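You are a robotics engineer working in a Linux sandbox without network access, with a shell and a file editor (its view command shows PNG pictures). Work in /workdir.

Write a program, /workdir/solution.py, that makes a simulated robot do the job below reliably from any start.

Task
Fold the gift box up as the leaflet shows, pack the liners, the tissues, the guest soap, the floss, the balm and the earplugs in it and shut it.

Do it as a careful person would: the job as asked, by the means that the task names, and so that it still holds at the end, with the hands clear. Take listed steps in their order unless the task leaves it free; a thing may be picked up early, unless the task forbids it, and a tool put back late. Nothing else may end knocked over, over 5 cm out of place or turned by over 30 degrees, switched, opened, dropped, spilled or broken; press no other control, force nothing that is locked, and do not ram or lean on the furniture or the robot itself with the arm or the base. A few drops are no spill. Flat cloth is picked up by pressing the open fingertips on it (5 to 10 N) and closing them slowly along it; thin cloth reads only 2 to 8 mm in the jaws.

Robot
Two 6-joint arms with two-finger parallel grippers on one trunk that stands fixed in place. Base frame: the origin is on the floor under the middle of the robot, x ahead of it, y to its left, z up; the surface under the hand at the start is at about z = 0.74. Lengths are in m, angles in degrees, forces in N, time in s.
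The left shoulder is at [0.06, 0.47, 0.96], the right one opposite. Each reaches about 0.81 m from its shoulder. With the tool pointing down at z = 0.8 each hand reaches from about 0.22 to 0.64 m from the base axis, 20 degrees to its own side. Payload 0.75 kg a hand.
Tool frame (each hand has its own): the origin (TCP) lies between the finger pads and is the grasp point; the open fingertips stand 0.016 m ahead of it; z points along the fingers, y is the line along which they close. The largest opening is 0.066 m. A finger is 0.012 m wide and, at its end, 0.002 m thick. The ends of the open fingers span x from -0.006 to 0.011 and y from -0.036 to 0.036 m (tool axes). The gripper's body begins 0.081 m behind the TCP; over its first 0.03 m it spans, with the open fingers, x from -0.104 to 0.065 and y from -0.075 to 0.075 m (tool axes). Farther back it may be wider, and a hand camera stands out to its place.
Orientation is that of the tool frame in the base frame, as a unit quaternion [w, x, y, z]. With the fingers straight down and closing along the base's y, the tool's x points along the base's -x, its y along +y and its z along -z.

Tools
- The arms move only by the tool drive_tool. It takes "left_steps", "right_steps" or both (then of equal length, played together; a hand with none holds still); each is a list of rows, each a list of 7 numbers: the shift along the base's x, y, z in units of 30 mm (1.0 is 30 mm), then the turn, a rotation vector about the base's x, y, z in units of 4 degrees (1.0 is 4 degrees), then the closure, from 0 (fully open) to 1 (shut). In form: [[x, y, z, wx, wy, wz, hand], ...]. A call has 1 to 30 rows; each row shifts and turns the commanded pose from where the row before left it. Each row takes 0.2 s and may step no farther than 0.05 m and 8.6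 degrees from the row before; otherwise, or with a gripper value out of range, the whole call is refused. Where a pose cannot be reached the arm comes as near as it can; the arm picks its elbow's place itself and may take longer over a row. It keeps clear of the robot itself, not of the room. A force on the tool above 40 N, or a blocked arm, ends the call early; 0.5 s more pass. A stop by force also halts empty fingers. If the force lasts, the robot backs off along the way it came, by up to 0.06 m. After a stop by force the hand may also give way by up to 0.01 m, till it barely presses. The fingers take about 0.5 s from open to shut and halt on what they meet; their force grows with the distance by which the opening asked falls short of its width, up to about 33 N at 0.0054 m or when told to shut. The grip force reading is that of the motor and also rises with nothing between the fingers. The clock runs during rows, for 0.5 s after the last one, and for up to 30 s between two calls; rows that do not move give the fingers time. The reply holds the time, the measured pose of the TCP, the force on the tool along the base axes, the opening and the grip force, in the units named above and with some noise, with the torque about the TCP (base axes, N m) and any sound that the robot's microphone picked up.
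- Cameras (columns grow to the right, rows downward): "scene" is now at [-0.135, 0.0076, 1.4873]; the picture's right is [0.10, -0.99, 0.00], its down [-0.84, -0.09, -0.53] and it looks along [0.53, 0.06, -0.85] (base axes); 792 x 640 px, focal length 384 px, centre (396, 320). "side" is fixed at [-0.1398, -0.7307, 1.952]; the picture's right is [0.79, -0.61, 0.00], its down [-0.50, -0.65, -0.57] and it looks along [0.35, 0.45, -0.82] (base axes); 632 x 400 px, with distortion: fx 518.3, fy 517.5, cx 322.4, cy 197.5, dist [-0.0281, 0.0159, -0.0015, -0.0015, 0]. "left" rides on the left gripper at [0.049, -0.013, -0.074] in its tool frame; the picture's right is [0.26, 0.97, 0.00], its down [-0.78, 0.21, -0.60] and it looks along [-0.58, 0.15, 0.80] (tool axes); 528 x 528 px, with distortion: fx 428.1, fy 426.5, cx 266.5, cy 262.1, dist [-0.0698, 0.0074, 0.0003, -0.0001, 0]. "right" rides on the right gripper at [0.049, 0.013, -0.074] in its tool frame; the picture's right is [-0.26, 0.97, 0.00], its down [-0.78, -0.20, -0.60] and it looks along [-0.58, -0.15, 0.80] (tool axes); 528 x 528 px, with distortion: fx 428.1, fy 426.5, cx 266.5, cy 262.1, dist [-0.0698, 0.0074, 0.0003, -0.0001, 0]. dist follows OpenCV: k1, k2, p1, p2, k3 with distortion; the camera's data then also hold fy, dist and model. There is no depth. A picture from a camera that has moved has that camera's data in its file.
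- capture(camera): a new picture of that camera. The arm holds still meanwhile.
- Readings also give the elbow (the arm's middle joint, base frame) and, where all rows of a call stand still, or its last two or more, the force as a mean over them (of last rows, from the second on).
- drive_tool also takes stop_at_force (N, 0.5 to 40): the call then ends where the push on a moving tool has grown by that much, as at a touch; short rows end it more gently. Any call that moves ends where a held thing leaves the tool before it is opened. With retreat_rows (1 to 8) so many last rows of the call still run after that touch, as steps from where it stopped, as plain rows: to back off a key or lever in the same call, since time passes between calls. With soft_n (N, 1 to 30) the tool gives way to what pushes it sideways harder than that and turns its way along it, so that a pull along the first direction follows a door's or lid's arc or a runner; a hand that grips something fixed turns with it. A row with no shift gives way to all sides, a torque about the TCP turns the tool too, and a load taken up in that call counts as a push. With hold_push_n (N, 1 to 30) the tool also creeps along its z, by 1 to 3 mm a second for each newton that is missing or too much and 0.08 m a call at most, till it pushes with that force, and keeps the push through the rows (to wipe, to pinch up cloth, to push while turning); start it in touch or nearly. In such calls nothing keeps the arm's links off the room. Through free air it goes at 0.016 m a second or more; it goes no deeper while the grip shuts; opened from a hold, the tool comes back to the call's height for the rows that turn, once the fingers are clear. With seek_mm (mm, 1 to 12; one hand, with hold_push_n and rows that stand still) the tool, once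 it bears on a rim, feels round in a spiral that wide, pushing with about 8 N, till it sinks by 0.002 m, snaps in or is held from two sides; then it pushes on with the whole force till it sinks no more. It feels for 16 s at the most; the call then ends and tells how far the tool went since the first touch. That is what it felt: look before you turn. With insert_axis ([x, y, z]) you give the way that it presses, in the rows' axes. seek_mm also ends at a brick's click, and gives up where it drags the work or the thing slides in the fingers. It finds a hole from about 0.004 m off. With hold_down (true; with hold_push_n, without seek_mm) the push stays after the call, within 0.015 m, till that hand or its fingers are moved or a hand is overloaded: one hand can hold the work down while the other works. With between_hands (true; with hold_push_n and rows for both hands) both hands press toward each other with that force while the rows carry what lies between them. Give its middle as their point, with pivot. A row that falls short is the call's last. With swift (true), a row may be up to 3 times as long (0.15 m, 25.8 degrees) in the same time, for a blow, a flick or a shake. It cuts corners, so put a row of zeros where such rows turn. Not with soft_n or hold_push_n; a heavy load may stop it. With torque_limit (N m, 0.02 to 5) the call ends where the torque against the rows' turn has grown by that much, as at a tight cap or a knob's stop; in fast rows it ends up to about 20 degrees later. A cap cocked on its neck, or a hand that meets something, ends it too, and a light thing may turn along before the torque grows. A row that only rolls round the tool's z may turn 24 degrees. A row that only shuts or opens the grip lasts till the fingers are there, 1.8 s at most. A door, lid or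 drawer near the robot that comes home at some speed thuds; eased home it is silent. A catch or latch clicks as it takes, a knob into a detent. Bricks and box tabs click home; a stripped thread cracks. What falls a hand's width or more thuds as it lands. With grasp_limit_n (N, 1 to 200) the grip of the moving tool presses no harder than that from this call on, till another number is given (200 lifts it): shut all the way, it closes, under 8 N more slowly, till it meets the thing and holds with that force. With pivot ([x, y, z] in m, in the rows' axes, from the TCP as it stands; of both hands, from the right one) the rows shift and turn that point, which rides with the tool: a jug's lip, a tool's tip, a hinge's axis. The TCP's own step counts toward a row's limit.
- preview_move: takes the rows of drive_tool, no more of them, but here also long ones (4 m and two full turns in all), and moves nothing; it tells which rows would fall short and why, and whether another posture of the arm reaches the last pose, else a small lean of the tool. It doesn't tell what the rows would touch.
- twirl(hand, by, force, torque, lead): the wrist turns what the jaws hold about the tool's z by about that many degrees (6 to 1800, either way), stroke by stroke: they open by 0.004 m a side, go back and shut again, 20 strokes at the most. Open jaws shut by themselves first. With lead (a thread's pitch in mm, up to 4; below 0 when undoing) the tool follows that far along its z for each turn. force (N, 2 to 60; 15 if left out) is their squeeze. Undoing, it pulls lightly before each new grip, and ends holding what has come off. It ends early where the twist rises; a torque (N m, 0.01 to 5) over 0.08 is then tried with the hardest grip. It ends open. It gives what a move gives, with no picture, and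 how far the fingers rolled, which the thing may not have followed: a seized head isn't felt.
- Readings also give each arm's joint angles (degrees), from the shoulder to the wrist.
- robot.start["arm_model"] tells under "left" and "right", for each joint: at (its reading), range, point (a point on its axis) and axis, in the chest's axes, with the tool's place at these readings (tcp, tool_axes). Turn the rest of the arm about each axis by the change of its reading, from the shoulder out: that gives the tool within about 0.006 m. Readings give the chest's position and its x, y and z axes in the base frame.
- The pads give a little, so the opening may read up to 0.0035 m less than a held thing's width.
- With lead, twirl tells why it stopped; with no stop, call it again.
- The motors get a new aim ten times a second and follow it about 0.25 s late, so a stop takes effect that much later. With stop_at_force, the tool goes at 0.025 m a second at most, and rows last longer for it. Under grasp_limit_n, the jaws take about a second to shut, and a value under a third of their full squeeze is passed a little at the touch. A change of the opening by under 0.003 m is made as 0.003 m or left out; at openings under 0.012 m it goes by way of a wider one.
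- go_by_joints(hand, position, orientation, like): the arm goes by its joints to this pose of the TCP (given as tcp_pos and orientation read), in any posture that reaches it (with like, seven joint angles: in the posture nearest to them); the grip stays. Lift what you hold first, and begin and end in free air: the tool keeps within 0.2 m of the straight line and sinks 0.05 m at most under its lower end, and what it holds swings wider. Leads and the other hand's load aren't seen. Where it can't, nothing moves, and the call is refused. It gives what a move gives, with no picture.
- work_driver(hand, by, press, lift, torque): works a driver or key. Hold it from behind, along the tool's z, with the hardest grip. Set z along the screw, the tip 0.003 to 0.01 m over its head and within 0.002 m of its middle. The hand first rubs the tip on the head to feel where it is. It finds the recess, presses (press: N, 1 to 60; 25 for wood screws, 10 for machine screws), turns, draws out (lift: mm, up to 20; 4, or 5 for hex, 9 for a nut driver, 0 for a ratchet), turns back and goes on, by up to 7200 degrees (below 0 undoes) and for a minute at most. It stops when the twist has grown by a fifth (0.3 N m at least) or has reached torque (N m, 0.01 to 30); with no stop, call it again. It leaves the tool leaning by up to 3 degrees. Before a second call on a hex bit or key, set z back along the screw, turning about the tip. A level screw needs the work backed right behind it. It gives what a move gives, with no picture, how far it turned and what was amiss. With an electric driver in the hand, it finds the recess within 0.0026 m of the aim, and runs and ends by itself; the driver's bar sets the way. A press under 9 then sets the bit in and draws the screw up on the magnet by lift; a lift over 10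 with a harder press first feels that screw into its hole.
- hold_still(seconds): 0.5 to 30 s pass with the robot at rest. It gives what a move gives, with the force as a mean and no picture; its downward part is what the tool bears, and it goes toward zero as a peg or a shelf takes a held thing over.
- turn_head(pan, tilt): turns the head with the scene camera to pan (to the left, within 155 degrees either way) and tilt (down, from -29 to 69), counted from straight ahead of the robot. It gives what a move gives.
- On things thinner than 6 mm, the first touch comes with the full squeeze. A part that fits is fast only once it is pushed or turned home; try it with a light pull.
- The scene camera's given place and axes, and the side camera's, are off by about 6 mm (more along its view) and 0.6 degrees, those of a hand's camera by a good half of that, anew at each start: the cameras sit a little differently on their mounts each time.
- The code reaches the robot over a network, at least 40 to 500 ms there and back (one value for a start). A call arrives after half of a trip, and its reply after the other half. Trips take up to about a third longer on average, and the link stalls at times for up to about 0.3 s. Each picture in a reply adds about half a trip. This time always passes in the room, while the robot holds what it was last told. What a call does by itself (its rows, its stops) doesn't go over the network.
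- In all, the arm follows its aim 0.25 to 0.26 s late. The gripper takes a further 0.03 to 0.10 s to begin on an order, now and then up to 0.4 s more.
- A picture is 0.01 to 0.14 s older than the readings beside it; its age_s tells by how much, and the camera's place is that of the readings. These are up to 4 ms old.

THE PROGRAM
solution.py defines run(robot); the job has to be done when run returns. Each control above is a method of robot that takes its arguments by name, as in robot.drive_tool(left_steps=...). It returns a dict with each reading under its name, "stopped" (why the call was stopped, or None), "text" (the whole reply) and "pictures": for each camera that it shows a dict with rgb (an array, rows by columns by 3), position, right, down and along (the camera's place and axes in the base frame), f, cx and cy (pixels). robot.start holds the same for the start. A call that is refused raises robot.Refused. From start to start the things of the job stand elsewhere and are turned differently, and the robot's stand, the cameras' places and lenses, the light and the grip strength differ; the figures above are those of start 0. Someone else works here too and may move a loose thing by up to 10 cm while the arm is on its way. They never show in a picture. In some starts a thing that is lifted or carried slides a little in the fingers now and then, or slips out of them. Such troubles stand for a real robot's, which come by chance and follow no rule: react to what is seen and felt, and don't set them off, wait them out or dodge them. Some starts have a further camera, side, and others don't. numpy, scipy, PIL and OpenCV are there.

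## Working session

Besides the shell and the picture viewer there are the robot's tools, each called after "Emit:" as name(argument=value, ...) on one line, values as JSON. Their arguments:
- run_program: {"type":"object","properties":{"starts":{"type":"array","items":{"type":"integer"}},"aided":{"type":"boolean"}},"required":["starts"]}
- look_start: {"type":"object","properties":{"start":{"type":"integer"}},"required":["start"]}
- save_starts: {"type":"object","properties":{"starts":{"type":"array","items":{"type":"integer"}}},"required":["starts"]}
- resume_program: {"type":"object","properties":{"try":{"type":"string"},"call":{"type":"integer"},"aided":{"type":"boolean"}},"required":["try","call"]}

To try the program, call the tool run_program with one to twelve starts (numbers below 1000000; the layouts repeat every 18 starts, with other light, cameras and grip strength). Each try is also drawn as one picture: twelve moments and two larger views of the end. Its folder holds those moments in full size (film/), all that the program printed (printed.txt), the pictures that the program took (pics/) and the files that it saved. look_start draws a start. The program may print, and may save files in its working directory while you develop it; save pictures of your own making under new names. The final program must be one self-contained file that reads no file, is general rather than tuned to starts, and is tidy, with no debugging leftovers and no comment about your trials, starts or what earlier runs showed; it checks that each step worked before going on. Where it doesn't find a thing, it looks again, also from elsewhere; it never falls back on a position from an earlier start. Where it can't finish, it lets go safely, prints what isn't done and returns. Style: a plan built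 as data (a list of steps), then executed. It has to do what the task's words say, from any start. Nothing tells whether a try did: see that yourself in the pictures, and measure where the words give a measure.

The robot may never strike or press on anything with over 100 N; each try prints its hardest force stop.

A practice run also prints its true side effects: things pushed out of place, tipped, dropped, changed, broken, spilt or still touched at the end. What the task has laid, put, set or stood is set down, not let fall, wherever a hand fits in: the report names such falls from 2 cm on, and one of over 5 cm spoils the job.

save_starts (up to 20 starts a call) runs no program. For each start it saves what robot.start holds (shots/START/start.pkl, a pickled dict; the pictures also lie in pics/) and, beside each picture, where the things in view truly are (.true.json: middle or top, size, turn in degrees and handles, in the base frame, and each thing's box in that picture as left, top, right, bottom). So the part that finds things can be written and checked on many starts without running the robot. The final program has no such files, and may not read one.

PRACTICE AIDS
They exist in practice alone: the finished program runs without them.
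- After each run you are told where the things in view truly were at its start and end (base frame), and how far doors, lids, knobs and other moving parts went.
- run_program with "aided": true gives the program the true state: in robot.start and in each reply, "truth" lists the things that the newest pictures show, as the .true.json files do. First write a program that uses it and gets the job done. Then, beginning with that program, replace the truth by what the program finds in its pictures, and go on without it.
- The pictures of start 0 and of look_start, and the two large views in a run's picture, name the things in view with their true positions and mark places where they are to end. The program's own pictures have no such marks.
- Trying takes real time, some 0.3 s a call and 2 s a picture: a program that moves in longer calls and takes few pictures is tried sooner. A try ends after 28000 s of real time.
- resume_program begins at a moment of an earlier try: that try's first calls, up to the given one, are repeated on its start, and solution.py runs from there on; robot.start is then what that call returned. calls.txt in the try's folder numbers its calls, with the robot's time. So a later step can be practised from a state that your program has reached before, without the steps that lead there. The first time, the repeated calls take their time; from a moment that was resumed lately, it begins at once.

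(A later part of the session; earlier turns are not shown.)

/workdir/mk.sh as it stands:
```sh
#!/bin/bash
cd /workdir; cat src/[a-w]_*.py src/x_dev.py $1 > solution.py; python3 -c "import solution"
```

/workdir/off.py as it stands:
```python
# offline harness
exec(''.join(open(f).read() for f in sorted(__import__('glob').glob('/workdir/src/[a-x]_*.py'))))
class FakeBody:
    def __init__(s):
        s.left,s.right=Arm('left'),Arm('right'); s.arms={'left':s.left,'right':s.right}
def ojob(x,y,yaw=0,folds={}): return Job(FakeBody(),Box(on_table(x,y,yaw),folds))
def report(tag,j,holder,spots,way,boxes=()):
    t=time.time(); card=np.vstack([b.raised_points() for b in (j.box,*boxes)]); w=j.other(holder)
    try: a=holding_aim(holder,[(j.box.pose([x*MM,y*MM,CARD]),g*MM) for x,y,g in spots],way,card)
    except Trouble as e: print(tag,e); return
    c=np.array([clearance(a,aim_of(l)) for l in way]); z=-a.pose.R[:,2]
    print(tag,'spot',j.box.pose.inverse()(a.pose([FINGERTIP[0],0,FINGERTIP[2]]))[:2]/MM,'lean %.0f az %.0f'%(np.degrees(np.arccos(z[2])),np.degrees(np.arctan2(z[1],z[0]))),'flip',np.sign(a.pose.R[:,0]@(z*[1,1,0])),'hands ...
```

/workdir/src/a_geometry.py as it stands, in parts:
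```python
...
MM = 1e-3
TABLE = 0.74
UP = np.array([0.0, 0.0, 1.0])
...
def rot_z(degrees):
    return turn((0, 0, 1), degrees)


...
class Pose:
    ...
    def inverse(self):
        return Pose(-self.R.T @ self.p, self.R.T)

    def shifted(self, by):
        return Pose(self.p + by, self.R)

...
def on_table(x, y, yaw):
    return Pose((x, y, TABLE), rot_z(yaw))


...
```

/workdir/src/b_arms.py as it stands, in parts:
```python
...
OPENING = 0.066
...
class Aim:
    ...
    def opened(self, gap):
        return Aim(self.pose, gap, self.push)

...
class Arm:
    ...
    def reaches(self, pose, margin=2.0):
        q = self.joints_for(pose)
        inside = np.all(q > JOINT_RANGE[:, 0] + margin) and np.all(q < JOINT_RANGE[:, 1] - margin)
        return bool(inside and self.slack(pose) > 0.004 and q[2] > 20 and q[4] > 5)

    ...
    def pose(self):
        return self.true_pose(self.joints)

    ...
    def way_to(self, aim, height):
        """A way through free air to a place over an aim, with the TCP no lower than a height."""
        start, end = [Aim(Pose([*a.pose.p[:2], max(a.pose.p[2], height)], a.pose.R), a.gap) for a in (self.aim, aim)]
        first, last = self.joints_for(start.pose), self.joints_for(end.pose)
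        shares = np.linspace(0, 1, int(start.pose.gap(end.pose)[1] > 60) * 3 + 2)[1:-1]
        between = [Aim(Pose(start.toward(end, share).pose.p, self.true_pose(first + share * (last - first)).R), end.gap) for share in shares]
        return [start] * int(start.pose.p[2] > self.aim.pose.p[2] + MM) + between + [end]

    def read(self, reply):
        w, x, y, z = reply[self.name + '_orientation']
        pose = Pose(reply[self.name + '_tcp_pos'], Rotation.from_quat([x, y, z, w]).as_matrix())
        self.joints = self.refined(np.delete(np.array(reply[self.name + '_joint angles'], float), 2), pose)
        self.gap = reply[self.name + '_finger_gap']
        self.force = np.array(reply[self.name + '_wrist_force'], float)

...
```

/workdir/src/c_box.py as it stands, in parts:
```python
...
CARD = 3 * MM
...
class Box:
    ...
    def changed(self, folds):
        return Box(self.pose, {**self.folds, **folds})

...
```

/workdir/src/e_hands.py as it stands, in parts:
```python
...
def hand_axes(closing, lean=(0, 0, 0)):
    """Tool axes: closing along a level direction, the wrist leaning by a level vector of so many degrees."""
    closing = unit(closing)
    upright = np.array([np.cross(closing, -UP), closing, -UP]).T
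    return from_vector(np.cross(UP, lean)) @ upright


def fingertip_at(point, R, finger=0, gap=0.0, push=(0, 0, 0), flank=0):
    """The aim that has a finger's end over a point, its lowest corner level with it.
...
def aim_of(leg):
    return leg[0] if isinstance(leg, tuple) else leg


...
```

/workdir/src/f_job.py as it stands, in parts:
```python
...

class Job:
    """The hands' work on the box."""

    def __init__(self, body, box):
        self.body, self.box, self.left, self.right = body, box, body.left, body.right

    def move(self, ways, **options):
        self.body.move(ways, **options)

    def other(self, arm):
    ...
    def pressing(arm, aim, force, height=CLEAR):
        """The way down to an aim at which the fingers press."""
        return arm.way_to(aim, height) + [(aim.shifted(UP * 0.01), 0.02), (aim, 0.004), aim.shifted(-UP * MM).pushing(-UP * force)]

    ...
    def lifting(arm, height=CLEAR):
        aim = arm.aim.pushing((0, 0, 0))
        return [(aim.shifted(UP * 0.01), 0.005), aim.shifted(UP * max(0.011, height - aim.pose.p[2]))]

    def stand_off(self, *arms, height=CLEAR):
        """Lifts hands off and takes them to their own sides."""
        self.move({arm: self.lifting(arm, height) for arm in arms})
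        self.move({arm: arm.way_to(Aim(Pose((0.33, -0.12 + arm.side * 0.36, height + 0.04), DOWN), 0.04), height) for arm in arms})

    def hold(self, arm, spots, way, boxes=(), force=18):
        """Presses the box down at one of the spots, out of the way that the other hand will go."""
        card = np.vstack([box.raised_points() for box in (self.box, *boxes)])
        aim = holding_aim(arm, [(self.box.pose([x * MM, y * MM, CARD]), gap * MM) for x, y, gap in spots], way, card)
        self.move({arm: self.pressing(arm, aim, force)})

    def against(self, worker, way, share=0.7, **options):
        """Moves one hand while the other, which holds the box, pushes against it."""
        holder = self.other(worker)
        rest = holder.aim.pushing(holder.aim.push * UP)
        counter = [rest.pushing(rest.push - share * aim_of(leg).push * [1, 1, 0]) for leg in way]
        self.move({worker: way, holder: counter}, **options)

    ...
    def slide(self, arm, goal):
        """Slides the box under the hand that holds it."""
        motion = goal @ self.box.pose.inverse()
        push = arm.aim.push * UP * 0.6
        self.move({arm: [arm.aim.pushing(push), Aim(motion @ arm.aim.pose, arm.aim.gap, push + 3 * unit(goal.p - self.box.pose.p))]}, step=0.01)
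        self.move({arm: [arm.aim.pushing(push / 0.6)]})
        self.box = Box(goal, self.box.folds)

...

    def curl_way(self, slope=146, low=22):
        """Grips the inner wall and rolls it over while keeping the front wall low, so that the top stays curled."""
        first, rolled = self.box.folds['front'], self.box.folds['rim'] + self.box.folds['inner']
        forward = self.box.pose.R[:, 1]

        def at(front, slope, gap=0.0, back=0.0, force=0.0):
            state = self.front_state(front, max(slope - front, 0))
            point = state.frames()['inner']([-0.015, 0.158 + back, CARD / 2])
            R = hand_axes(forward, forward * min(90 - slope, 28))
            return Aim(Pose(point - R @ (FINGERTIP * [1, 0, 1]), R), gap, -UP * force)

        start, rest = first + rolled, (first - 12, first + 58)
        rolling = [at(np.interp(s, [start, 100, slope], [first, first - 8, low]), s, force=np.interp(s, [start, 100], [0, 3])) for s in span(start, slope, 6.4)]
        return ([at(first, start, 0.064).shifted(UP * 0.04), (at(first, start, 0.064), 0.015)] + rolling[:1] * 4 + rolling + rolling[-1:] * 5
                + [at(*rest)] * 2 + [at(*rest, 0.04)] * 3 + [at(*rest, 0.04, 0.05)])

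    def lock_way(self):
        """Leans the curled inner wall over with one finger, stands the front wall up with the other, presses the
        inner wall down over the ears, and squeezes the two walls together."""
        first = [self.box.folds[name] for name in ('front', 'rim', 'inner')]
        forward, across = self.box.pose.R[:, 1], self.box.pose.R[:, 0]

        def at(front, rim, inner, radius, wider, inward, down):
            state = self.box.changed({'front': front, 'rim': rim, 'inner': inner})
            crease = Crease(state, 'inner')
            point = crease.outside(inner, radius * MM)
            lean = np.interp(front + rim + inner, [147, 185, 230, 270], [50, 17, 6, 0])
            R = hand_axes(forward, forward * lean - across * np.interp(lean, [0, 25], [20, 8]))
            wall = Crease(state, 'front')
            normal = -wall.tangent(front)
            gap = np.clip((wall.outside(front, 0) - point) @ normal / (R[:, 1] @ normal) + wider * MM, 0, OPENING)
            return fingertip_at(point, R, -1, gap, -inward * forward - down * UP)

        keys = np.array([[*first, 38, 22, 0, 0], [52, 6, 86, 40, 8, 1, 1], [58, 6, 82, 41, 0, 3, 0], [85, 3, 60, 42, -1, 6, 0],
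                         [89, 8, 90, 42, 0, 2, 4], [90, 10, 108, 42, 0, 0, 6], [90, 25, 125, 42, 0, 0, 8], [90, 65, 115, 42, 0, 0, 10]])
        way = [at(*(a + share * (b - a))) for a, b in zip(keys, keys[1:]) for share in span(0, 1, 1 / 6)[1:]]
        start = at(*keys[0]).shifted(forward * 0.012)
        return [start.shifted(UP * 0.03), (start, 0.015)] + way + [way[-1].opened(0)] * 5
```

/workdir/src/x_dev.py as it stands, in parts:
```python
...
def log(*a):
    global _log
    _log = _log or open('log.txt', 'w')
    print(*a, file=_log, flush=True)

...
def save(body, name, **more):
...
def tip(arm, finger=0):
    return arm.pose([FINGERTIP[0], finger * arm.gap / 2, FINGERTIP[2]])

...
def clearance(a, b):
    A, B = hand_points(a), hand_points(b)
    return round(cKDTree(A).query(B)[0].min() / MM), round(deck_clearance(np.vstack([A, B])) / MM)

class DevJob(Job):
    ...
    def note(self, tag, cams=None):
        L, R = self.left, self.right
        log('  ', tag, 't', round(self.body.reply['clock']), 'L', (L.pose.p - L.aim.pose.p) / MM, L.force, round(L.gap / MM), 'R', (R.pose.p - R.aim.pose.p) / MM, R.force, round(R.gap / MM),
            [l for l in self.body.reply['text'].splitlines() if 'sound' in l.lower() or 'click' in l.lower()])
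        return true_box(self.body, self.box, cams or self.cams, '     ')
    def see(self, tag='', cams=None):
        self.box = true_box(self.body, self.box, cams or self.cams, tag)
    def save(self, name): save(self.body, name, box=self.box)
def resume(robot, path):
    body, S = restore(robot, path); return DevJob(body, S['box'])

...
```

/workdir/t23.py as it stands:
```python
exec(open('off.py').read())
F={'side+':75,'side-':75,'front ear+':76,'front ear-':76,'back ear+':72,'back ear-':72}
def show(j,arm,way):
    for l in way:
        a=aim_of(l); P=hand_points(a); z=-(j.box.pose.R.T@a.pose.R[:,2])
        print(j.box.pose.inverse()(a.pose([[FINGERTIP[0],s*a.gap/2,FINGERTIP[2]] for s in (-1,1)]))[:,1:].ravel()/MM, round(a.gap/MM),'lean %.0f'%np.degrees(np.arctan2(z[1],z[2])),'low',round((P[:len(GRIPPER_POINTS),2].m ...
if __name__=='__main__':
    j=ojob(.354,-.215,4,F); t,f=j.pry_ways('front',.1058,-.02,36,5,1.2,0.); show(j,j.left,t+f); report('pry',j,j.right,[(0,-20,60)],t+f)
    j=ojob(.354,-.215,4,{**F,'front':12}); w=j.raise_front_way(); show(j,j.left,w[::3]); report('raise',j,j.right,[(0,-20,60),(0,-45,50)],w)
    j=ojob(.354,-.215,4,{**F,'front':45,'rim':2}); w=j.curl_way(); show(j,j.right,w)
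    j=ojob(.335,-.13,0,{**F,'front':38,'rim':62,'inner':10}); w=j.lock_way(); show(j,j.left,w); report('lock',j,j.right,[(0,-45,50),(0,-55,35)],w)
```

Emit:
resume_program(try="042_start16", call=284, aided=true)

```text
start 16: the program ran to its end; ended at 897 s after 20 calls; force stops 0; side effects: care box front is still touched; care box inner is still touched; picture: runs/048_start16/film.png
truly, at the start (base frame, m): gift box middle [0.339, -0.138, 0.741], turned -178.0 degrees; liners middle [0.446, 0.136, 0.757], turned -178.0 degrees; gift box inside top [0.339, -0.139, 0.743], turned -178.0 degrees; tissues middle [0.365, 0.212, 0.757], turned -174.0 degrees; guest soap middle [0.444, 0.214, 0.754], turned 178.0 degrees; floss middle [0.29, 0.132, 0.752], turned 87.0 degrees; balm middle [0.368, 0.134, 0.753], turned 102.0 degrees; earplugs middle [0.288, 0.21, 0.756], turned -176.0 degrees; gift box front wall middle [0.336, -0.036, 0.741], turned to -0.0 degrees (shut 90.0, open 0.0); gift box wall top middle [0.336, -0.008, 0.741], turned to -0.0 degrees (shut 90.0, open 0.0); gift box inner wall middle [0.335, 0.02, 0.741], turned to -0.0 degrees (shut 90.0, open 0.0); gift box left front ear middle [0.463, -0.032, 0.741], turned to -0.0 degrees (shut 90.0, open 0.0); goods tray middle [0.367, 0.173, 0.746], turned 92.0 degrees; gift box right front ear middle [0.21, -0.039, 0.741], turned to -0.0 degrees (shut 90.0, open 0.0); gift box left side middle [0.466, -0.134, 0.741], turned to 0.0 degrees (shut 90.0, open 0.0); gift box right side middle [0.213, -0.141, 0.741], turned to 0.0 degrees (shut 90.0, open 0.0)
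truly, at the end (base frame, m): gift box middle [0.34, -0.132, 0.742], turned -177.0 degrees; liners middle [0.446, 0.136, 0.757], turned -178.0 degrees; gift box inside top [0.34, -0.133, 0.743], turned -177.0 degrees; tissues middle [0.365, 0.212, 0.757], turned -174.0 degrees; guest soap middle [0.444, 0.214, 0.754], turned 178.0 degrees; floss middle [0.29, 0.132, 0.752], turned 87.0 degrees; balm middle [0.368, 0.134, 0.753], turned 102.0 degrees; earplugs middle [0.288, 0.21, 0.756], turned -176.0 degrees; gift box front wall middle [0.336, -0.055, 0.767], turned to 90.5 degrees (shut 90.0, open 0.0); gift box inner wall middle [0.336, -0.061, 0.77], turned to 121.0 degrees (shut 90.0, open 0.0); gift box wall top middle [0.336, -0.059, 0.793], turned to 58.3 degrees (shut 90.0, open 0.0); gift box right front ear middle [0.264, -0.063, 0.766], turned to 89.9 degrees (shut 90.0, open 0.0); gift box left front ear middle [0.408, -0.054, 0.766], turned to 89.9 degrees (shut 90.0, open 0.0); gift box left back ear middle [0.419, -0.207, 0.767], turned to 76.0 degrees (shut 90.0, open 0.0); gift box left side middle [0.441, -0.126, 0.767], turned to 90.5 degrees (shut 90.0, open 0.0); gift box right side middle [0.239, -0.137, 0.767], turned to 90.4 degrees (shut 90.0, open 0.0)
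truly, parts that move: gift box front wall turns from 90 (shut) to 0 (open) degrees: -0 at the start, -0 to 90.7 on the way, 90.5 at the end; gift box wall top turns from 90 (shut) to 0 (open) degrees: -0 at the start, -0 to 58.3 on the way, 58.3 at the end; gift box inner wall turns from 90 (shut) to 0 (open) degrees: -0 at the start, -0 to 138.7 on the way, 121 at the end; gift box left front ear turns from 90 (shut) to 0 (open) degrees: -0 at the start, -0 to 92 on the way, 89.9 at the end; gift box right front ear turns from 90 (shut) to 0 (open) degrees: -0 at the start, -0 to 90.8 on the way, 89.9 at the end; gift box left side turns from 90 (shut) to 0 (open) degrees: 0 at the start, 0 to 90.5 on the way, 90.5 at the end; gift box right side turns from 90 (shut) to 0 (open) degrees: 0 at the start, 0 to 90.6 on the way, 90.4 at the end; gift box back wall turns from 90 (shut) to 0 (open) degrees: 0.2 at the start, -0.7 to 0.2 on the way, -0.7 at the end
```

```bash
cd /workdir && ./lg
```

```text
   80 t 865 L [-4.2 -0.2  2.1] [-3.2 10.4  7.6] 52 R [ 3.4 -0.9  0.4] [-4.  -7.  21.2] 40 []
      call 287 box [ 339.9 -134.3] 3.6 tilt 0 {'inner': 60.0, 'rim': 3.5, 'front': 89.9, 'back ear+': 76.2, 'front ear+': 89.6, 'back ear-': 66.7, 'front ear-': 89.7, 'side+': 84.0}
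      tipA [-4.5 46.4 84.3] head pan, tilt: [7.7, 62.0]
   118 t 868 L [-3.   0.5  7.4] [-9.  18.9 15.3] 44 R [ 3.7 -1.   0.2] [-3.3 -4.5 22.3] 40 []
      call 289 box [ 339.9 -134.1] 3.7 tilt 0 {'inner': 97.2, 'rim': 7.3, 'front': 90.6, 'back ear+': 76.2, 'front ear-': 90.8, 'front ear+': 92.0, 'back ear-': 66.7, 'side+': 83.9}
      tipA [-3.2 37.1 48.6] head pan, tilt: [7.7, 62.0]
saved over at call 289
   let go t 876 L [-3.2  3.2 -4.7] [-2.4  6.9  5.3] 42 R [ 1.3  0.6 -0.7] [-1.4 -0.8 -6.9] 40 []
      call 293 box [ 343.2 -133. ] 4.9 tilt 0 {'inner': 111.6, 'rim': 10.4, 'front': 89.7, 'front ear-': 89.6, 'front ear+': 89.6, 'side-': 89.9, 'back ear-': 66.7, 'side+': 83.9}
   let go t 883 L [-3.4  3.5 -6.2] [-2.8  7.1  4.7] 41 R [ 5.3 -2.8 -0.2] [-0.8 -0.9 -6. ] 40 []
      call 296 box [ 343.3 -135.7] 5.3 tilt 0 {'inner': 118.0, 'rim': 9.9, 'front': 84.4, 'front ear-': 89.2, 'front ear+': 89.3, 'back ear+': 76.1, 'side+': 89.9, 'side-': 88.8}
saved half at call 296
   150 t 885 L [-3.2  4.2 -7.9] [-4.3  7.2  5.8] 28 R [ 5.9 -2.5  1.5] [ 0.7 -0.4 -6.6] 40 []
      call 298 box [ 342.  -130.9] 4.6 tilt 0 {'inner': 138.7, 'front': 90.4, 'rim': 11.4, 'front ear-': 89.8, 'front ear+': 89.8, 'back ear+': 76.1, 'side+': 89.6, 'side-': 89.6}
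      tipA [-3.1 55.6 15.5] head pan, tilt: [7.7, 62.0]
   pinch t 889 L [-4.3  4.7 -7.9] [-6.5 15.7  8.1] 8 R [ 6.1 -1.7  2.8] [ 4.   2.5 -5.3] 40 []
      call 300 box [ 340.  -131.5] 3.1 tilt 0 {'front': 90.6, 'inner': 123.3, 'rim': 55.9, 'front ear-': 90.0, 'front ear+': 90.0, 'back ear+': 76.0, 'side+': 90.4, 'side-': 90.4}
      tipA [-4.  74.7  6.2] head pan, tilt: [7.7, 62.0]
   wait t 893 L [-4.3  4.6 -8.1] [-4.6 12.7  8.2] 8 R [ 6.4 -1.6  4.3] [ 5.4  2.2 -5.6] 40 []
      call 302 box [ 340.  -131.5] 3.1 tilt 0 {'front': 90.6, 'inner': 121.3, 'rim': 58.1, 'front ear-': 90.0, 'front ear+': 90.0, 'back ear+': 76.0, 'side+': 90.5, 'side-': 90.4}
      tipA [-4.  74.7  6. ] head pan, tilt: [7.7, 62.0]
   wait t 897 L [-4.2  4.5 -8.2] [-3.1 11.1  8.1] 8 R [ 6.6 -1.1  5.1] [ 3.7  2.1 -3.6] 40 []
      call 304 box [ 340.  -131.7] 3.1 tilt 0 {'front': 90.5, 'inner': 121.0, 'rim': 58.3, 'front ear-': 89.9, 'front ear+': 89.9, 'back ear+': 76.0, 'side+': 90.5, 'side-': 90.4}
      tipA [-3.9 74.6  5.9] head pan, tilt: [7.7, 62.0]
saved pinched at call 304
```

```bash
cd /workdir && cat > t25.py <<'E'
exec(open('t23.py').read().split("if __name__")[0])
j=ojob(.340,-.1317,3.1,{**F,'front':28,'rim':3,'inner':59}); w=j.lock_way(); la=w[-1].shifted([-.004,.004,-.008]).opened(.008)
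B=j.box.pose
for x in (-85,-70,70,85):
  res=[]
  for cl in (0,45,90,135,180,225,270,315):
    for ly in (15,25,35,45):
      for lx in (0,15,30):
        R=hand_axes(B.R@rot_z(cl)@[1,0,0],-B.R[:,1]*ly+B.R[:,0]*lx*np.sign(x)); a=fingertip_at(B([x*MM,.071,.056]),R)
        if j.right.reaches(a.pose): res.append((clearance(a,la),cl,ly,lx))
  res=[r for r in res if r[0][0]>15 and r[0][1]>10]
  print(x,sorted(res,key=lambda r:np.hypot(r[2],r[3]))[:6])
E
python3 t25.py
```

```text
-85 []
-70 []
70 [((18, 50), 0, 35, 30), ((20, 50), 135, 35, 30), ((16, 50), 180, 35, 30), ((24, 50), 270, 35, 30), ((21, 50), 315, 35, 30), ((18, 50), 180, 45, 15)]
85 [((21, 50), 0, 15, 30), ((16, 50), 45, 15, 30), ((22, 50), 180, 15, 30), ((18, 50), 225, 15, 30), ((24, 50), 315, 15, 30), ((21, 50), 270, 35, 15)]
```

```bash
cd /workdir && python3 - <<'E'
s=open('src/f_job.py').read()
a=s.index("    def curl_way("); b=s.index("    def lock_way(")
s=s[:a]+'''    def curl_way(self):
        """With one fingertip on the front wall and the other finger under the inner wall's edge, rolls the wall top
        far over, so that it stays curled."""
        front, rim = self.box.folds['front'], self.box.folds['rim'] + self.box.folds['inner']
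        forward = self.box.pose.R[:, 1]

        def at(front, rim, slope, wider, raised, force):
            frames = self.box.changed({'front': front, 'rim': rim, 'inner': 0}).frames()
            point = frames['front']([-0.01, 0.117, CARD + raised * MM])
            R = hand_axes(forward, forward * (90 - slope))
            gap = (frames['inner']([0, 0.1823, 0]) - point) @ R[:, 1] + wider * MM
            return fingertip_at(point, R, -1, min(gap, OPENING), -UP * force)

        slope = max(63, front + rim + 25)
        keys = np.array([[front, rim, slope, 12, 6, 0], [front, rim, slope, 0, 0, 3], [front - 8, 85, 134, 0, 0, 7], [15, 131, 146, 0, 0, 5]])
        start, last = at(*keys[0]), at(front - 8, 72, 105, 22, 5, 0)
        return ([start.shifted(-start.pose.R[:, 2] * 0.07), (start, 0.015)] + through(at, keys, (2, 12, 7)) + [at(*keys[-1])] * 8
                + [at(front - 8, 85, 125, 4, 0, 2), last, last.shifted(UP * 0.07)])

'''+s[b:]
s=s.replace('''class Job:
''','''def through(at, keys, counts):
    """The aims along straight stretches between rows of key values, so many to each stretch."""
    return [at(*(a + k / count * (b - a))) for a, b, count in zip(keys, keys[1:], counts) for k in range(1, count + 1)]


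class Job:
''')
open('src/f_job.py','w').write(s)
E
cat > t25.py <<'E'
exec(open('t23.py').read().split("if __name__")[0])
j=ojob(.357,-.205,2.2,{**F,'front':30}); w=j.curl_way(); show(j,j.right,w[:24:2]+w[-3:])
E
python3 t25.py
cat > exp.py <<'E'
def run(robot):
    j=resume(robot,'041_start16/tilt'); L,R=j.left,j.right
    j.cams=('scene',)
    w=j.curl_way(); j.move({R:R.way_to(aim_of(w[0]),TABLE+.11)}); j.move({R:w[:4]}); j.note('in')
    j.move({R:w[4:10]}); j.note('45'); j.move({R:w[10:16]}); j.note('85'); j.move({R:w[16:-3]}); j.note('131');  j.move({R:w[-3:]})
    j.see('curl',('scene','right')); j.save('curl')
E
./mk.sh exp.py
```

```text
[139.6  90.6 188.7  65.6] 55 lean 27 low 131 deck 105 True [ 62.1  65.1  29.  -14.  109.2  58. ]
[109.3  25.6 150.8   4.5] 47 lean 27 low 68 deck 97 True [ 60.3  59.7  52.3 -13.9  91.5  60.7]
[111.1  22.6 147.    8.8] 38 lean 21 low 78 deck 97 True [ 59.1  54.3  61.2 -11.4  82.6  60.2]
[111.6  21.8 150.   15.6] 39 lean 9 low 91 deck 98 True [56.6 46.  74.7 -5.8 66.9 57.1]
[112.   21.1 151.   22.9] 39 lean -3 low 99 deck 99 True [53.6 39.5 86.3  2.  52.2 50.2]
[112.5  20.7 149.8  30.3] 39 lean -14 low 94 deck 101 True [50.  34.8 96.3 15.4 39.1 36.7]
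[112.9  20.2 146.6  36.8] 38 lean -26 low 83 deck 101 True [ 46.   32.3 104.7  39.5  30.1  11.5]
[113.3  19.7 141.6  41.9] 36 lean -38 low 61 deck 102 True [ 41.8  32.2 111.4  72.3  30.  -23.3]
[113.8  18.8 135.7  41.4] 31 lean -46 low 44 deck 102 True [ 38.9  33.7 114.6  89.8  35.1 -42.8]
[114.3  17.6 130.   35.7] 24 lean -49 low 34 deck 102 True [ 37.5  35.2 115.8  96.1  38.5 -50.5]
[114.8  16.4 124.5  29.1] 16 lean -53 low 22 deck 102 True [ 36.1  37.1 116.7 101.1  42.3 -56.9]
[115.2  15.1 119.7  21.6] 8 lean -56 low 11 deck 102 True [ 34.8  39.3 117.3 105.   46.5 -62.3]
[113.5  19.2 139.5  37.4] 32 lean -35 low 65 deck 101 True [ 42.7  32.1 110.1  64.5  28.9 -15.2]
[111.6  23.2 154.7  34.8] 45 lean -15 low 97 deck 101 True [50.  34.4 96.3 16.  39.1 36.3]
[111.6  93.2 154.7 104.8] 45 lean -15 low 167 deck 126 True [50.  26.7 94.  13.4 48.8 39.9]
```

Emit:
resume_program(try="041_start16", call=266, aided=true)

```text
start 16: the program ran to its end; ended at 825 s after 12 calls; force stops 0; side effects: none; picture: runs/049_start16/film.png
truly, at the start (base frame, m): gift box middle [0.339, -0.138, 0.741], turned -178.0 degrees; liners middle [0.446, 0.136, 0.757], turned -178.0 degrees; gift box inside top [0.339, -0.139, 0.743], turned -178.0 degrees; tissues middle [0.365, 0.212, 0.757], turned -174.0 degrees; guest soap middle [0.444, 0.214, 0.754], turned 178.0 degrees; floss middle [0.29, 0.132, 0.752], turned 87.0 degrees; balm middle [0.368, 0.134, 0.753], turned 102.0 degrees; earplugs middle [0.288, 0.21, 0.756], turned -176.0 degrees; gift box front wall middle [0.336, -0.036, 0.741], turned to -0.0 degrees (shut 90.0, open 0.0); gift box wall top middle [0.336, -0.008, 0.741], turned to -0.0 degrees (shut 90.0, open 0.0); gift box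 inner wall middle [0.335, 0.02, 0.741], turned to -0.0 degrees (shut 90.0, open 0.0); gift box left front ear middle [0.463, -0.032, 0.741], turned to -0.0 degrees (shut 90.0, open 0.0); goods tray middle [0.367, 0.173, 0.746], turned 92.0 degrees; gift box right front ear middle [0.21, -0.039, 0.741], turned to -0.0 degrees (shut 90.0, open 0.0); gift box left side middle [0.466, -0.134, 0.741], turned to 0.0 degrees (shut 90.0, open 0.0); gift box right side middle [0.213, -0.141, 0.741], turned to 0.0 degrees (shut 90.0, open 0.0)
truly, at the end (base frame, m): gift box middle [0.361, -0.248, 0.742], turned -176.0 degrees; liners middle [0.446, 0.136, 0.757], turned -178.0 degrees; gift box inside top [0.361, -0.25, 0.743], turned -176.0 degrees; tissues middle [0.365, 0.212, 0.757], turned -174.0 degrees; guest soap middle [0.444, 0.214, 0.754], turned 178.0 degrees; floss middle [0.29, 0.132, 0.752], turned 87.0 degrees; balm middle [0.368, 0.134, 0.753], turned 102.0 degrees; earplugs middle [0.288, 0.21, 0.756], turned -176.0 degrees; gift box inner wall middle [0.351, -0.092, 0.759], turned to 0.3 degrees (shut 90.0, open 0.0); gift box wall top middle [0.352, -0.119, 0.753], turned to -0.6 degrees (shut 90.0, open 0.0); gift box front wall middle [0.354, -0.147, 0.747], turned to 12.3 degrees (shut 90.0, open 0.0); gift box right front ear middle [0.279, -0.172, 0.77], turned to 74.7 degrees (shut 90.0, open 0.0); gift box left front ear middle [0.43, -0.166, 0.768], turned to 81.2 degrees (shut 90.0, open 0.0); goods tray middle [0.367, 0.173, 0.746], turned 92.0 degrees; gift box left side middle [0.463, -0.242, 0.767], turned to 86.7 degrees (shut 90.0, open 0.0); gift box right side middle [0.256, -0.255, 0.767], turned to 82.3 degrees (shut 90.0, open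 0.0)
truly, parts that move: gift box front wall turns from 90 (shut) to 0 (open) degrees: -0 at the start, -0.2 to 59.7 on the way, 12.3 at the end; gift box wall top turns from 90 (shut) to 0 (open) degrees: -0 at the start, -2.6 to 0.6 on the way, -0.6 at the end; gift box inner wall turns from 90 (shut) to 0 (open) degrees: -0 at the start, -2 to 0.3 on the way, 0.3 at the end; gift box left front ear turns from 90 (shut) to 0 (open) degrees: -0 at the start, -10.3 to 146.3 on the way, 81.2 at the end; gift box right front ear turns from 90 (shut) to 0 (open) degrees: -0 at the start, -11.6 to 134 on the way, 74.7 at the end; gift box left side turns from 90 (shut) to 0 (open) degrees: 0 at the start, 0 to 88.6 on the way, 86.7 at the end; gift box right side turns from 90 (shut) to 0 (open) degrees: 0 at the start, 0 to 87.8 on the way, 82.3 at the end; gift box lid flap turns from 90 (shut) to 0 (open) degrees: 0.2 at the start, 0.2 to 0.2 on the way, 0.2 at the end
```

```bash
cd /workdir && ./lg
```

```text
   in t 814 L [-3.2  3.4  0.1] [ 4.3 -3.4 -3.6] 40 R [ 2.  -0.3  0.5] [ 9.8 17.2 -4.4] 38 []
      call 269 box [ 361. -244.] 2.7 tilt 1 {'inner': -2.0, 'rim': -2.6, 'front': 4.8, 'front ear-': 74.7, 'front ear+': 81.3, 'side-': 82.3, 'side+': 86.7}
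   45 t 816 L [-3.2  3.5  0.3] [ 4.7 -3.2 -3.1] 40 R [ 1.5 -1.1 -3. ] [ 8.1 10.8 -4.2] 38 []
      call 271 box [ 361.3 -243.9] 2.7 tilt 0 {'inner': -1.5, 'rim': -1.4, 'front': 12.8, 'front ear-': 74.7, 'front ear+': 81.3, 'side-': 82.3, 'side+': 86.7}
   85 t 818 L [-3.3  3.6  0.5] [ 4.1 -3.2 -2.7] 40 R [-0.7 -2.3 -6. ] [1.1 1.8 3.7] 35 []
      call 273 box [ 360.1 -243.2] 3.6 tilt 0 {'inner': -1.5, 'rim': -1.4, 'front': 8.4, 'front ear-': 74.7, 'front ear+': 81.3, 'side-': 82.3, 'side+': 86.7}
   131 t 822 L [-3.4  3.9  0.6] [ 4.4 -2.6 -3.4] 40 R [-0.3 -0.7 -2.3] [1.6 3.2 4.5] 8 []
      call 275 box [ 360.  -242.1] 3.4 tilt 0 {'rim': -1.4, 'inner': -1.5, 'front': 7.6, 'front ear-': 74.7, 'front ear+': 81.3, 'side-': 82.3, 'side+': 86.7}
curl call 278 box [ 360.7 -248. ] 3.7 tilt 0 {'rim': -0.6, 'front': 12.3, 'front ear-': 74.7, 'front ear+': 81.2, 'side+': 86.7, 'side-': 82.3}
saved curl at call 278
```

```bash
cd /workdir && ls runs/049_start16/film runs/049_start16/pics; sed -n '255,268p' runs/049_start16/calls.txt; sed -n '255,268p' runs/041_start16/calls.txt
```

```text
runs/049_start16/film:
00_640s.png
01_674s.png
02_715s.png
03_757s.png
04_800s.png
05_814s.png
06_814s.png
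07_816s.png
08_818s.png
09_822s.png
10_825s.png
11_825s.png

runs/049_start16/pics:
323_right.json
323_right.png
326_scene.json
326_scene.png
328_scene.json
328_scene.png
330_scene.json
330_scene.png
332_scene.json
332_scene.png
334_scene.json
334_scene.png
335_right.json
335_right.png
255 767.1 s capture
256 773.9 s drive_tool
257 778.4 s drive_tool
258 782.2 s drive_tool
259 789.1 s drive_tool
260 791.3 s drive_tool
261 793.6 s drive_tool
262 800.3 s drive_tool
263 802.3 s drive_tool
264 806.2 s drive_tool
265 806.3 s capture
266 806.5 s capture
267 811.2 s drive_tool
268 813.5 s drive_tool
255 767.1 s capture
256 773.9 s drive_tool
257 778.4 s drive_tool
258 782.2 s drive_tool
259 789.1 s drive_tool
260 791.3 s drive_tool
261 793.6 s drive_tool
262 800.2 s drive_tool
263 802.0 s drive_tool
264 805.9 s drive_tool
265 806.0 s capture
266 806.2 s capture
267 810.9 s drive_tool
268 818.4 s drive_tool
```

View /workdir/runs/049_start16/film.png

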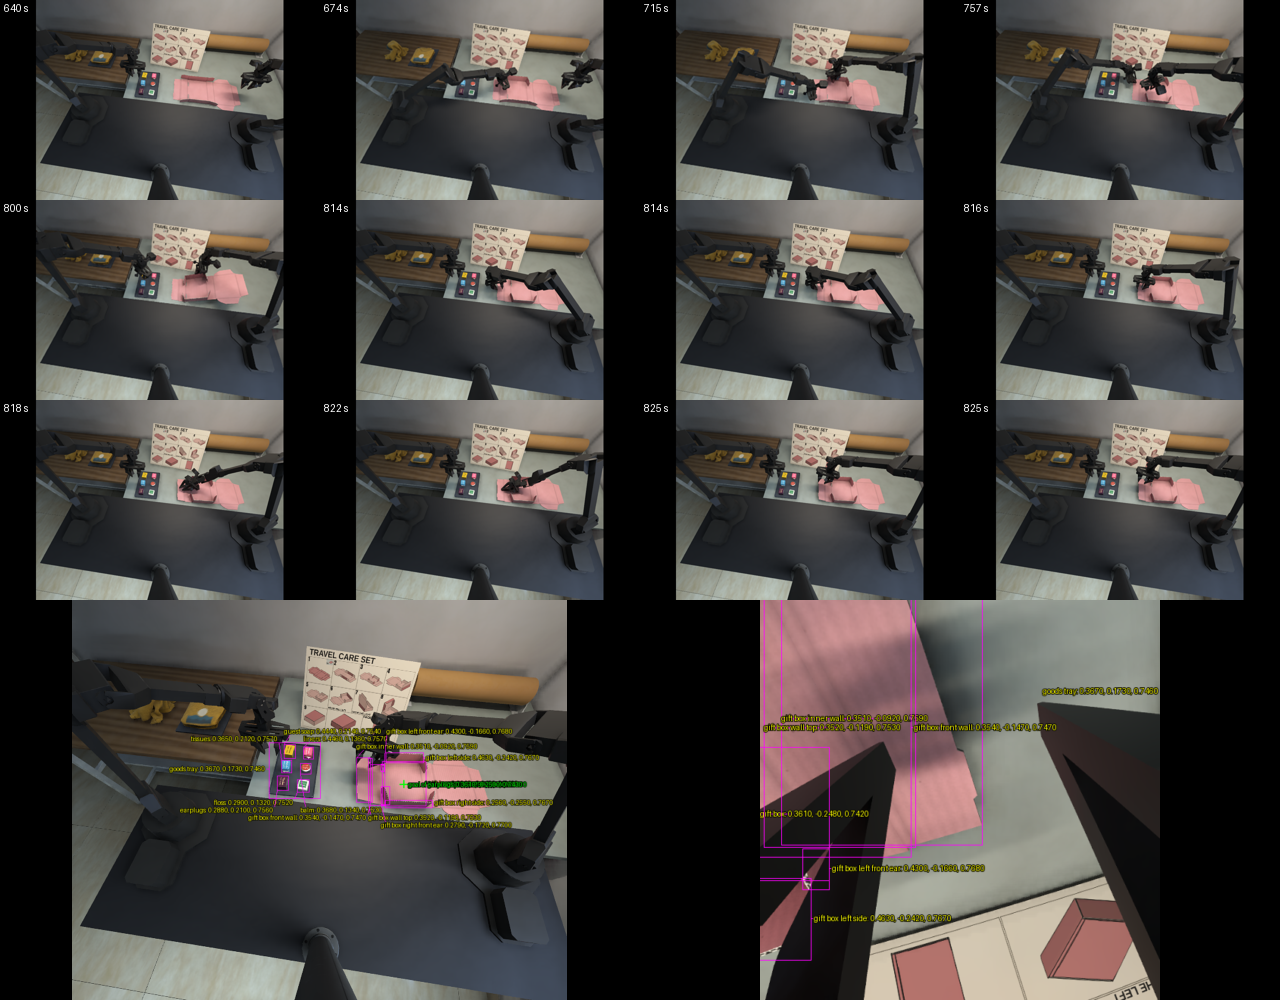

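```bash
cd /workdir && sed -i "s/    j.cams=('scene',)$/    j.cams=('scene',); j.see('begin',('scene','right'))/" exp.py && ./mk.sh exp.py
```

```text
(no output)
```

Emit:
resume_program(try="041_start16", call=266, aided=true)

```text
start 16: the program ran to its end; ended at 825 s after 14 calls; force stops 0; side effects: none; picture: runs/050_start16/film.png
truly, at the start (base frame, m): gift box middle [0.339, -0.138, 0.741], turned -178.0 degrees; liners middle [0.446, 0.136, 0.757], turned -178.0 degrees; gift box inside top [0.339, -0.139, 0.743], turned -178.0 degrees; tissues middle [0.365, 0.212, 0.757], turned -174.0 degrees; guest soap middle [0.444, 0.214, 0.754], turned 178.0 degrees; floss middle [0.29, 0.132, 0.752], turned 87.0 degrees; balm middle [0.368, 0.134, 0.753], turned 102.0 degrees; earplugs middle [0.288, 0.21, 0.756], turned -176.0 degrees; gift box front wall middle [0.336, -0.036, 0.741], turned to -0.0 degrees (shut 90.0, open 0.0); gift box wall top middle [0.336, -0.008, 0.741], turned to -0.0 degrees (shut 90.0, open 0.0); gift box inner wall middle [0.335, 0.02, 0.741], turned to -0.0 degrees (shut 90.0, open 0.0); gift box left front ear middle [0.463, -0.032, 0.741], turned to -0.0 degrees (shut 90.0, open 0.0); goods tray middle [0.367, 0.173, 0.746], turned 92.0 degrees; gift box right front ear middle [0.21, -0.039, 0.741], turned to -0.0 degrees (shut 90.0, open 0.0); gift box left side middle [0.466, -0.134, 0.741], turned to 0.0 degrees (shut 90.0, open 0.0); gift box right side middle [0.213, -0.141, 0.741], turned to 0.0 degrees (shut 90.0, open 0.0)
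truly, at the end (base frame, m): gift box middle [0.355, -0.219, 0.742], turned -178.0 degrees; liners middle [0.446, 0.136, 0.757], turned -178.0 degrees; gift box inside top [0.355, -0.22, 0.743], turned -178.0 degrees; tissues middle [0.365, 0.212, 0.757], turned -174.0 degrees; guest soap middle [0.444, 0.214, 0.754], turned 178.0 degrees; floss middle [0.29, 0.132, 0.752], turned 87.0 degrees; balm middle [0.368, 0.134, 0.753], turned 102.0 degrees; earplugs middle [0.288, 0.21, 0.756], turned -176.0 degrees; gift box inner wall middle [0.351, -0.086, 0.784], turned to 1.3 degrees (shut 90.0, open 0.0); gift box wall top middle [0.351, -0.093, 0.757], turned to 59.6 degrees (shut 90.0, open 0.0); gift box front wall middle [0.352, -0.118, 0.748], turned to 14.4 degrees (shut 90.0, open 0.0); gift box right front ear middle [0.276, -0.141, 0.77], turned to 75.2 degrees (shut 90.0, open 0.0); gift box left front ear middle [0.427, -0.139, 0.768], turned to 81.0 degrees (shut 90.0, open 0.0); goods tray middle [0.367, 0.173, 0.746], turned 92.0 degrees; gift box left side middle [0.458, -0.215, 0.767], turned to 86.7 degrees (shut 90.0, open 0.0); gift box right side middle [0.251, -0.222, 0.767], turned to 83.6 degrees (shut 90.0, open 0.0)
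truly, parts that move: gift box front wall turns from 90 (shut) to 0 (open) degrees: -0 at the start, -0 to 28 on the way, 14.4 at the end; gift box wall top turns from 90 (shut) to 0 (open) degrees: -0 at the start, -0 to 112.2 on the way, 59.6 at the end; gift box inner wall turns from 90 (shut) to 0 (open) degrees: -0 at the start, -0 to 13.3 on the way, 1.3 at the end; gift box left front ear turns from 90 (shut) to 0 (open) degrees: -0 at the start, -0 to 81.3 on the way, 81 at the end; gift box right front ear turns from 90 (shut) to 0 (open) degrees: -0 at the start, -0 to 78.4 on the way, 75.2 at the end; gift box left side turns from 90 (shut) to 0 (open) degrees: 0 at the start, 0 to 86.7 on the way, 86.7 at the end; gift box right side turns from 90 (shut) to 0 (open) degrees: 0 at the start, 0 to 83.6 on the way, 83.6 at the end; gift box left back ear turns from 90 (shut) to 0 (open) degrees: 76.7 at the start, 76.7 to 76.7 on the way, 76.7 at the end
```

```bash
cd /workdir && ./lg
```

```text
begin call 268 box [ 357.  -204.3] 1.8 tilt 0 {'side+': 86.7, 'back ear+': 76.7, 'front ear+': 81.3, 'front': 22.9, 'rim': 0.6}
   UNREACHABLE right [3]
   UNREACHABLE right [0]
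   in t 814 L [-3.2  3.5 -0. ] [ 4.9 -2.6 -3.5] 40 R [2.7 0.5 2. ] [10.4 19.5 -4.6] 44 []
      call 271 box [ 357.1 -204.4] 1.9 tilt 0 {'rim': 0.6, 'front': 22.9, 'front ear-': 74.8, 'front ear+': 81.3, 'side+': 86.7, 'side-': 82.3}
   45 t 816 L [-3.3  3.6  0.2] [ 3.  -2.9 -2.9] 40 R [ 2.4 -1.5  3.5] [5.4 7.6 1.2] 45 []
      call 273 box [ 357.  -204.3] 1.9 tilt 0 {'rim': 17.9, 'inner': 13.3, 'front': 28.0, 'front ear-': 74.8, 'front ear+': 81.3, 'side-': 82.3, 'side+': 86.7}
   85 t 818 L [-3.3  3.7  0.3] [ 4.2 -2.7 -3.5] 40 R [2.7 0.6 1.1] [3.6 4.7 7.7] 40 []
      call 275 box [ 358. -203.] 2.8 tilt 0 {'inner': 12.8, 'rim': 67.5, 'front': 19.2, 'front ear-': 74.8, 'front ear+': 81.3, 'side+': 86.7, 'side-': 82.3}
   131 t 822 L [-3.3  3.8  0.4] [ 4.5 -2.8 -2.3] 40 R [1.1 0.9 1. ] [1.8 3.3 7.5] 8 []
      call 277 box [ 356.1 -210.7] 2.4 tilt 0 {'inner': 8.7, 'rim': 112.2, 'front': 16.5, 'front ear-': 78.4, 'front ear+': 81.1, 'side-': 83.5, 'side+': 86.7}
curl call 280 box [ 355.1 -218.8] 1.9 tilt 0 {'inner': 1.3, 'rim': 59.6, 'front': 14.4, 'front ear-': 75.2, 'front ear+': 81.0, 'side+': 86.7, 'side-': 83.6}
saved curl at call 280
```

```bash
cd /workdir && python3 - <<'E'
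s=open('src/f_job.py').read()
a=s.index("        keys = np.array([[*first, 38"); b=s.index("        start = at(*keys[0]).shifted(forward * 0.012)")
s=s[:a]+'''        keys = np.array([[*first, 38, 22, 0, 0], [48, 94, 2, 40, 8, 1, 1], [58, 86, 2, 41, 0, 3, 0], [84, 64, 0, 42, -1, 4, 0],
                         [89, 80, 12, 42, 0, 0, 6], [90, 70, 48, 42, 0, 0, 6], [90, 70, 80, 42, 0, 0, 8], [90, 85, 95, 42, 0, 0, 8]])
        way = through(at, keys, (6,) * 7)
'''+s[b:]
open('src/f_job.py','w').write(s)
E
cat > exp.py <<'E'
def run(robot):
    j=resume(robot,'050_start16/curl'); L,R=j.left,j.right
    j.cams=('scene',); j.stand_off(R,height=TABLE+.14)
    j.hold(R,[(0,-45,50),(0,-55,35)],[L.aim]); j.slide(R,on_table(.335,-.13,0)); j.see('C')
    j.move({R:j.lifting(R,TABLE+.03)}); j.move({R:j.pressing(R,fingertip_at(j.box.pose([0,-.045,CARD]),hand_axes(j.box.pose.R[:,0],-j.box.pose.R[:,1]*28),gap=.04),18,TABLE+.03)})
    j.see('C'); j.save('C')
    w=j.lock_way()
    j.move({L:L.way_to(aim_of(w[0]),TABLE+.1)})
    def n(t):
        j.note(t); log('      tipA',j.box.pose.inverse()(tip(L,-1))/MM, j.body.reply['text'].splitlines()[-1])
    j.against(L,w[:8]); n('48')
    j.against(L,w[8:20]); n('84')
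    j.against(L,w[20:26]); n('180')
    j.against(L,w[26:32]); n('208'); j.save('over')
    j.against(L,w[32:38]); n('240')
    j.against(L,w[38:]); n('pinch')
    j.move({L:[L.aim]*15}); n('wait')
    j.save('pinched')
E
./mk.sh exp.py
```

```text
(no output)
```

Emit:
resume_program(try="050_start16", call=280, aided=true)

```text
start 16: the program ran to its end; ended at 872 s after 25 calls; force stops 0; side effects: care box is still touched; care box front is still touched; care box inner is still touched; picture: runs/051_start16/film.png
truly, at the start (base frame, m): gift box middle [0.339, -0.138, 0.741], turned -178.0 degrees; liners middle [0.446, 0.136, 0.757], turned -178.0 degrees; gift box inside top [0.339, -0.139, 0.743], turned -178.0 degrees; tissues middle [0.365, 0.212, 0.757], turned -174.0 degrees; guest soap middle [0.444, 0.214, 0.754], turned 178.0 degrees; floss middle [0.29, 0.132, 0.752], turned 87.0 degrees; balm middle [0.368, 0.134, 0.753], turned 102.0 degrees; earplugs middle [0.288, 0.21, 0.756], turned -176.0 degrees; gift box front wall middle [0.336, -0.036, 0.741], turned to -0.0 degrees (shut 90.0, open 0.0); gift box wall top middle [0.336, -0.008, 0.741], turned to -0.0 degrees (shut 90.0, open 0.0); gift box inner wall middle [0.335, 0.02, 0.741], turned to -0.0 degrees (shut 90.0, open 0.0); gift box left front ear middle [0.463, -0.032, 0.741], turned to -0.0 degrees (shut 90.0, open 0.0); goods tray middle [0.367, 0.173, 0.746], turned 92.0 degrees; gift box right front ear middle [0.21, -0.039, 0.741], turned to -0.0 degrees (shut 90.0, open 0.0); gift box left side middle [0.466, -0.134, 0.741], turned to 0.0 degrees (shut 90.0, open 0.0); gift box right side middle [0.213, -0.141, 0.741], turned to 0.0 degrees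 (shut 90.0, open 0.0)
truly, at the end (base frame, m): gift box middle [0.34, -0.136, 0.745], turned -178.0 degrees; liners middle [0.446, 0.136, 0.757], turned -178.0 degrees; gift box inside top [0.34, -0.138, 0.746], turned -178.0 degrees; tissues middle [0.365, 0.212, 0.757], turned -174.0 degrees; guest soap middle [0.444, 0.214, 0.754], turned 178.0 degrees; floss middle [0.29, 0.132, 0.752], turned 87.0 degrees; balm middle [0.368, 0.134, 0.753], turned 102.0 degrees; earplugs middle [0.288, 0.21, 0.756], turned -176.0 degrees; gift box inner wall middle [0.338, -0.075, 0.774], turned to 67.1 degrees (shut 90.0, open 0.0); gift box front wall middle [0.337, -0.06, 0.773], turned to 88.8 degrees (shut 90.0, open 0.0); gift box wall top middle [0.337, -0.064, 0.798], turned to 93.6 degrees (shut 90.0, open 0.0); gift box back wall middle [0.344, -0.238, 0.741], turned to 2.6 degrees (shut 90.0, open 0.0); gift box right front ear middle [0.265, -0.067, 0.773], turned to 89.5 degrees (shut 90.0, open 0.0); gift box left front ear middle [0.41, -0.061, 0.773], turned to 89.5 degrees (shut 90.0, open 0.0); gift box left back ear middle [0.417, -0.214, 0.766], turned to 75.8 degrees (shut 90.0, open 0.0); gift box right back ear middle [0.268, -0.224, 0.766], turned to 66.5 degrees (shut 90.0, open 0.0)
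truly, parts that move: gift box front wall turns from 90 (shut) to 0 (open) degrees: -0 at the start, -0 to 90.8 on the way, 88.8 at the end; gift box wall top turns from 90 (shut) to 0 (open) degrees: -0 at the start, -0 to 112.2 on the way, 93.6 at the end; gift box inner wall turns from 90 (shut) to 0 (open) degrees: -0 at the start, -0 to 67.1 on the way, 67.1 at the end; gift box left front ear turns from 90 (shut) to 0 (open) degrees: -0 at the start, -0 to 98 on the way, 89.5 at the end; gift box right front ear turns from 90 (shut) to 0 (open) degrees: -0 at the start, -0 to 100.7 on the way, 89.5 at the end; gift box left side turns from 90 (shut) to 0 (open) degrees: 0 at the start, 0 to 90 on the way, 90 at the end; gift box right side turns from 90 (shut) to 0 (open) degrees: 0 at the start, 0 to 83.6 on the way, 83.6 at the end; gift box left back ear turns from 90 (shut) to 0 (open) degrees: 76.7 at the start, 75.1 to 76.7 on the way, 75.8 at the end
```

```bash
cd /workdir && ./lg
```

```text
C call 286 box [ 338.2 -136.1] 2.7 tilt 0 {'back ear+': 76.1, 'back ear-': 66.5, 'side-': 83.6, 'side+': 86.6, 'front ear+': 81.0, 'front': 17.9, 'front ear-': 74.7}
C call 289 box [ 341.  -134.7] 2.9 tilt 0 {'back ear+': 75.9, 'back ear-': 66.5, 'side+': 87.6, 'side-': 83.6, 'front ear+': 81.0, 'front': 17.9}
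saved C at call 289
   48 t 853 L [-2.9  2.1 -1.7] [-5.  10.1  5.2] 57 R [ 4.4 -0.3  0.2] [-4.9 -3.7 18.2] 40 []
      call 292 box [ 341.  -134.7] 2.9 tilt 0 {'rim': 95.0, 'inner': 4.7, 'front': 45.3, 'back ear+': 75.9, 'front ear+': 82.4, 'front ear-': 77.5, 'back ear-': 66.5, 'side+': 85.5}
      tipA [-2.9 75.7 66.4] head pan, tilt: [7.7, 62.0]
   84 t 856 L [-3.7  1.4  0.9] [-5.9 15.   7.1] 58 R [ 4.7 -0.3  0.1] [-4.7 -6.5 21. ] 40 []
      call 294 box [ 340.9 -134.6] 3.0 tilt 0 {'rim': 56.9, 'inner': 1.4, 'front': 87.8, 'back ear+': 75.9, 'front ear+': 92.7, 'front ear-': 98.2, 'back ear-': 66.5, 'side+': 83.6}
      tipA [-3.6 43.5 79.6] head pan, tilt: [7.7, 62.0]
   180 t 859 L [-2.2  2.9 -4.2] [-6.9 14.6  6.5] 52 R [ 4.7 -0.2  0.2] [-8.  -4.9 18. ] 40 []
      call 296 box [ 341.1 -134.6] 2.8 tilt 0 {'rim': 81.2, 'inner': 12.3, 'front': 90.8, 'back ear+': 75.7, 'front ear+': 98.0, 'front ear-': 100.7, 'back ear-': 66.5}
      tipA [-2.2 32.3 50.1] head pan, tilt: [7.7, 62.0]
   208 t 861 L [-1.7  1.6  0.4] [-4.8 10.3  8.3] 47 R [ 4.8 -0.4  0.1] [-8.8 -4.9 19.5] 40 []
      call 298 box [ 341.3 -134.6] 3.1 tilt 0 {'inner': 32.9, 'rim': 80.4, 'front': 90.6, 'back ear+': 75.4, 'front ear+': 95.9, 'front ear-': 93.3, 'back ear-': 66.5, 'side+': 88.8}
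      tipA [-1.7 34.  37.1] head pan, tilt: [7.7, 62.0]
saved over at call 298
   STOP stopped in row 6 (left hand): the held thing left the tool; the commanded pose is now the measured one
   240 t 865 L [1.1 0.  3.1] [-4.2  8.6 -5.6] 30 R [ 4.5 -1.6  2.2] [10.8  2.3  0.9] 40 []
      call 301 box [ 342.7 -137.4] 2.0 tilt 3 {'inner': 54.4, 'front': 88.5, 'rim': 95.2, 'back': 2.8, 'front ear-': 89.5, 'front ear+': 89.7, 'back ear+': 75.1, 'back ear-': 66.5, 'side+': 89.8}
      tipA [ 1.2 47.9 23. ] head pan, tilt: [7.7, 62.0]
   pinch t 868 L [-1.  -5.6  9. ] [-5.6 12.6  4.2] 22 R [ 1.1 -0.7  2.2] [6.4 3.3 0.3] 40 []
      call 303 box [ 340.2 -136.6] 2.1 tilt 3 {'inner': 64.1, 'front': 88.8, 'rim': 95.8, 'back': 2.6, 'front ear-': 89.5, 'front ear+': 89.5, 'back ear+': 75.8, 'back ear-': 66.5}
      tipA [-1.1 56.5 21.3] head pan, tilt: [7.7, 62.0]
   wait t 872 L [-1.1 -5.4  8.8] [-4.9  9.6  4.5] 21 R [ 0.7 -0.9  2.3] [5.3 1.8 0.5] 40 []
      call 305 box [ 340.  -136.6] 2.2 tilt 3 {'inner': 67.0, 'front': 88.8, 'rim': 93.7, 'back': 2.6, 'front ear-': 89.5, 'front ear+': 89.5, 'back ear+': 75.8, 'back ear-': 66.5}
      tipA [-1.2 57.  21.1] head pan, tilt: [7.7, 62.0]
saved pinched at call 305
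```

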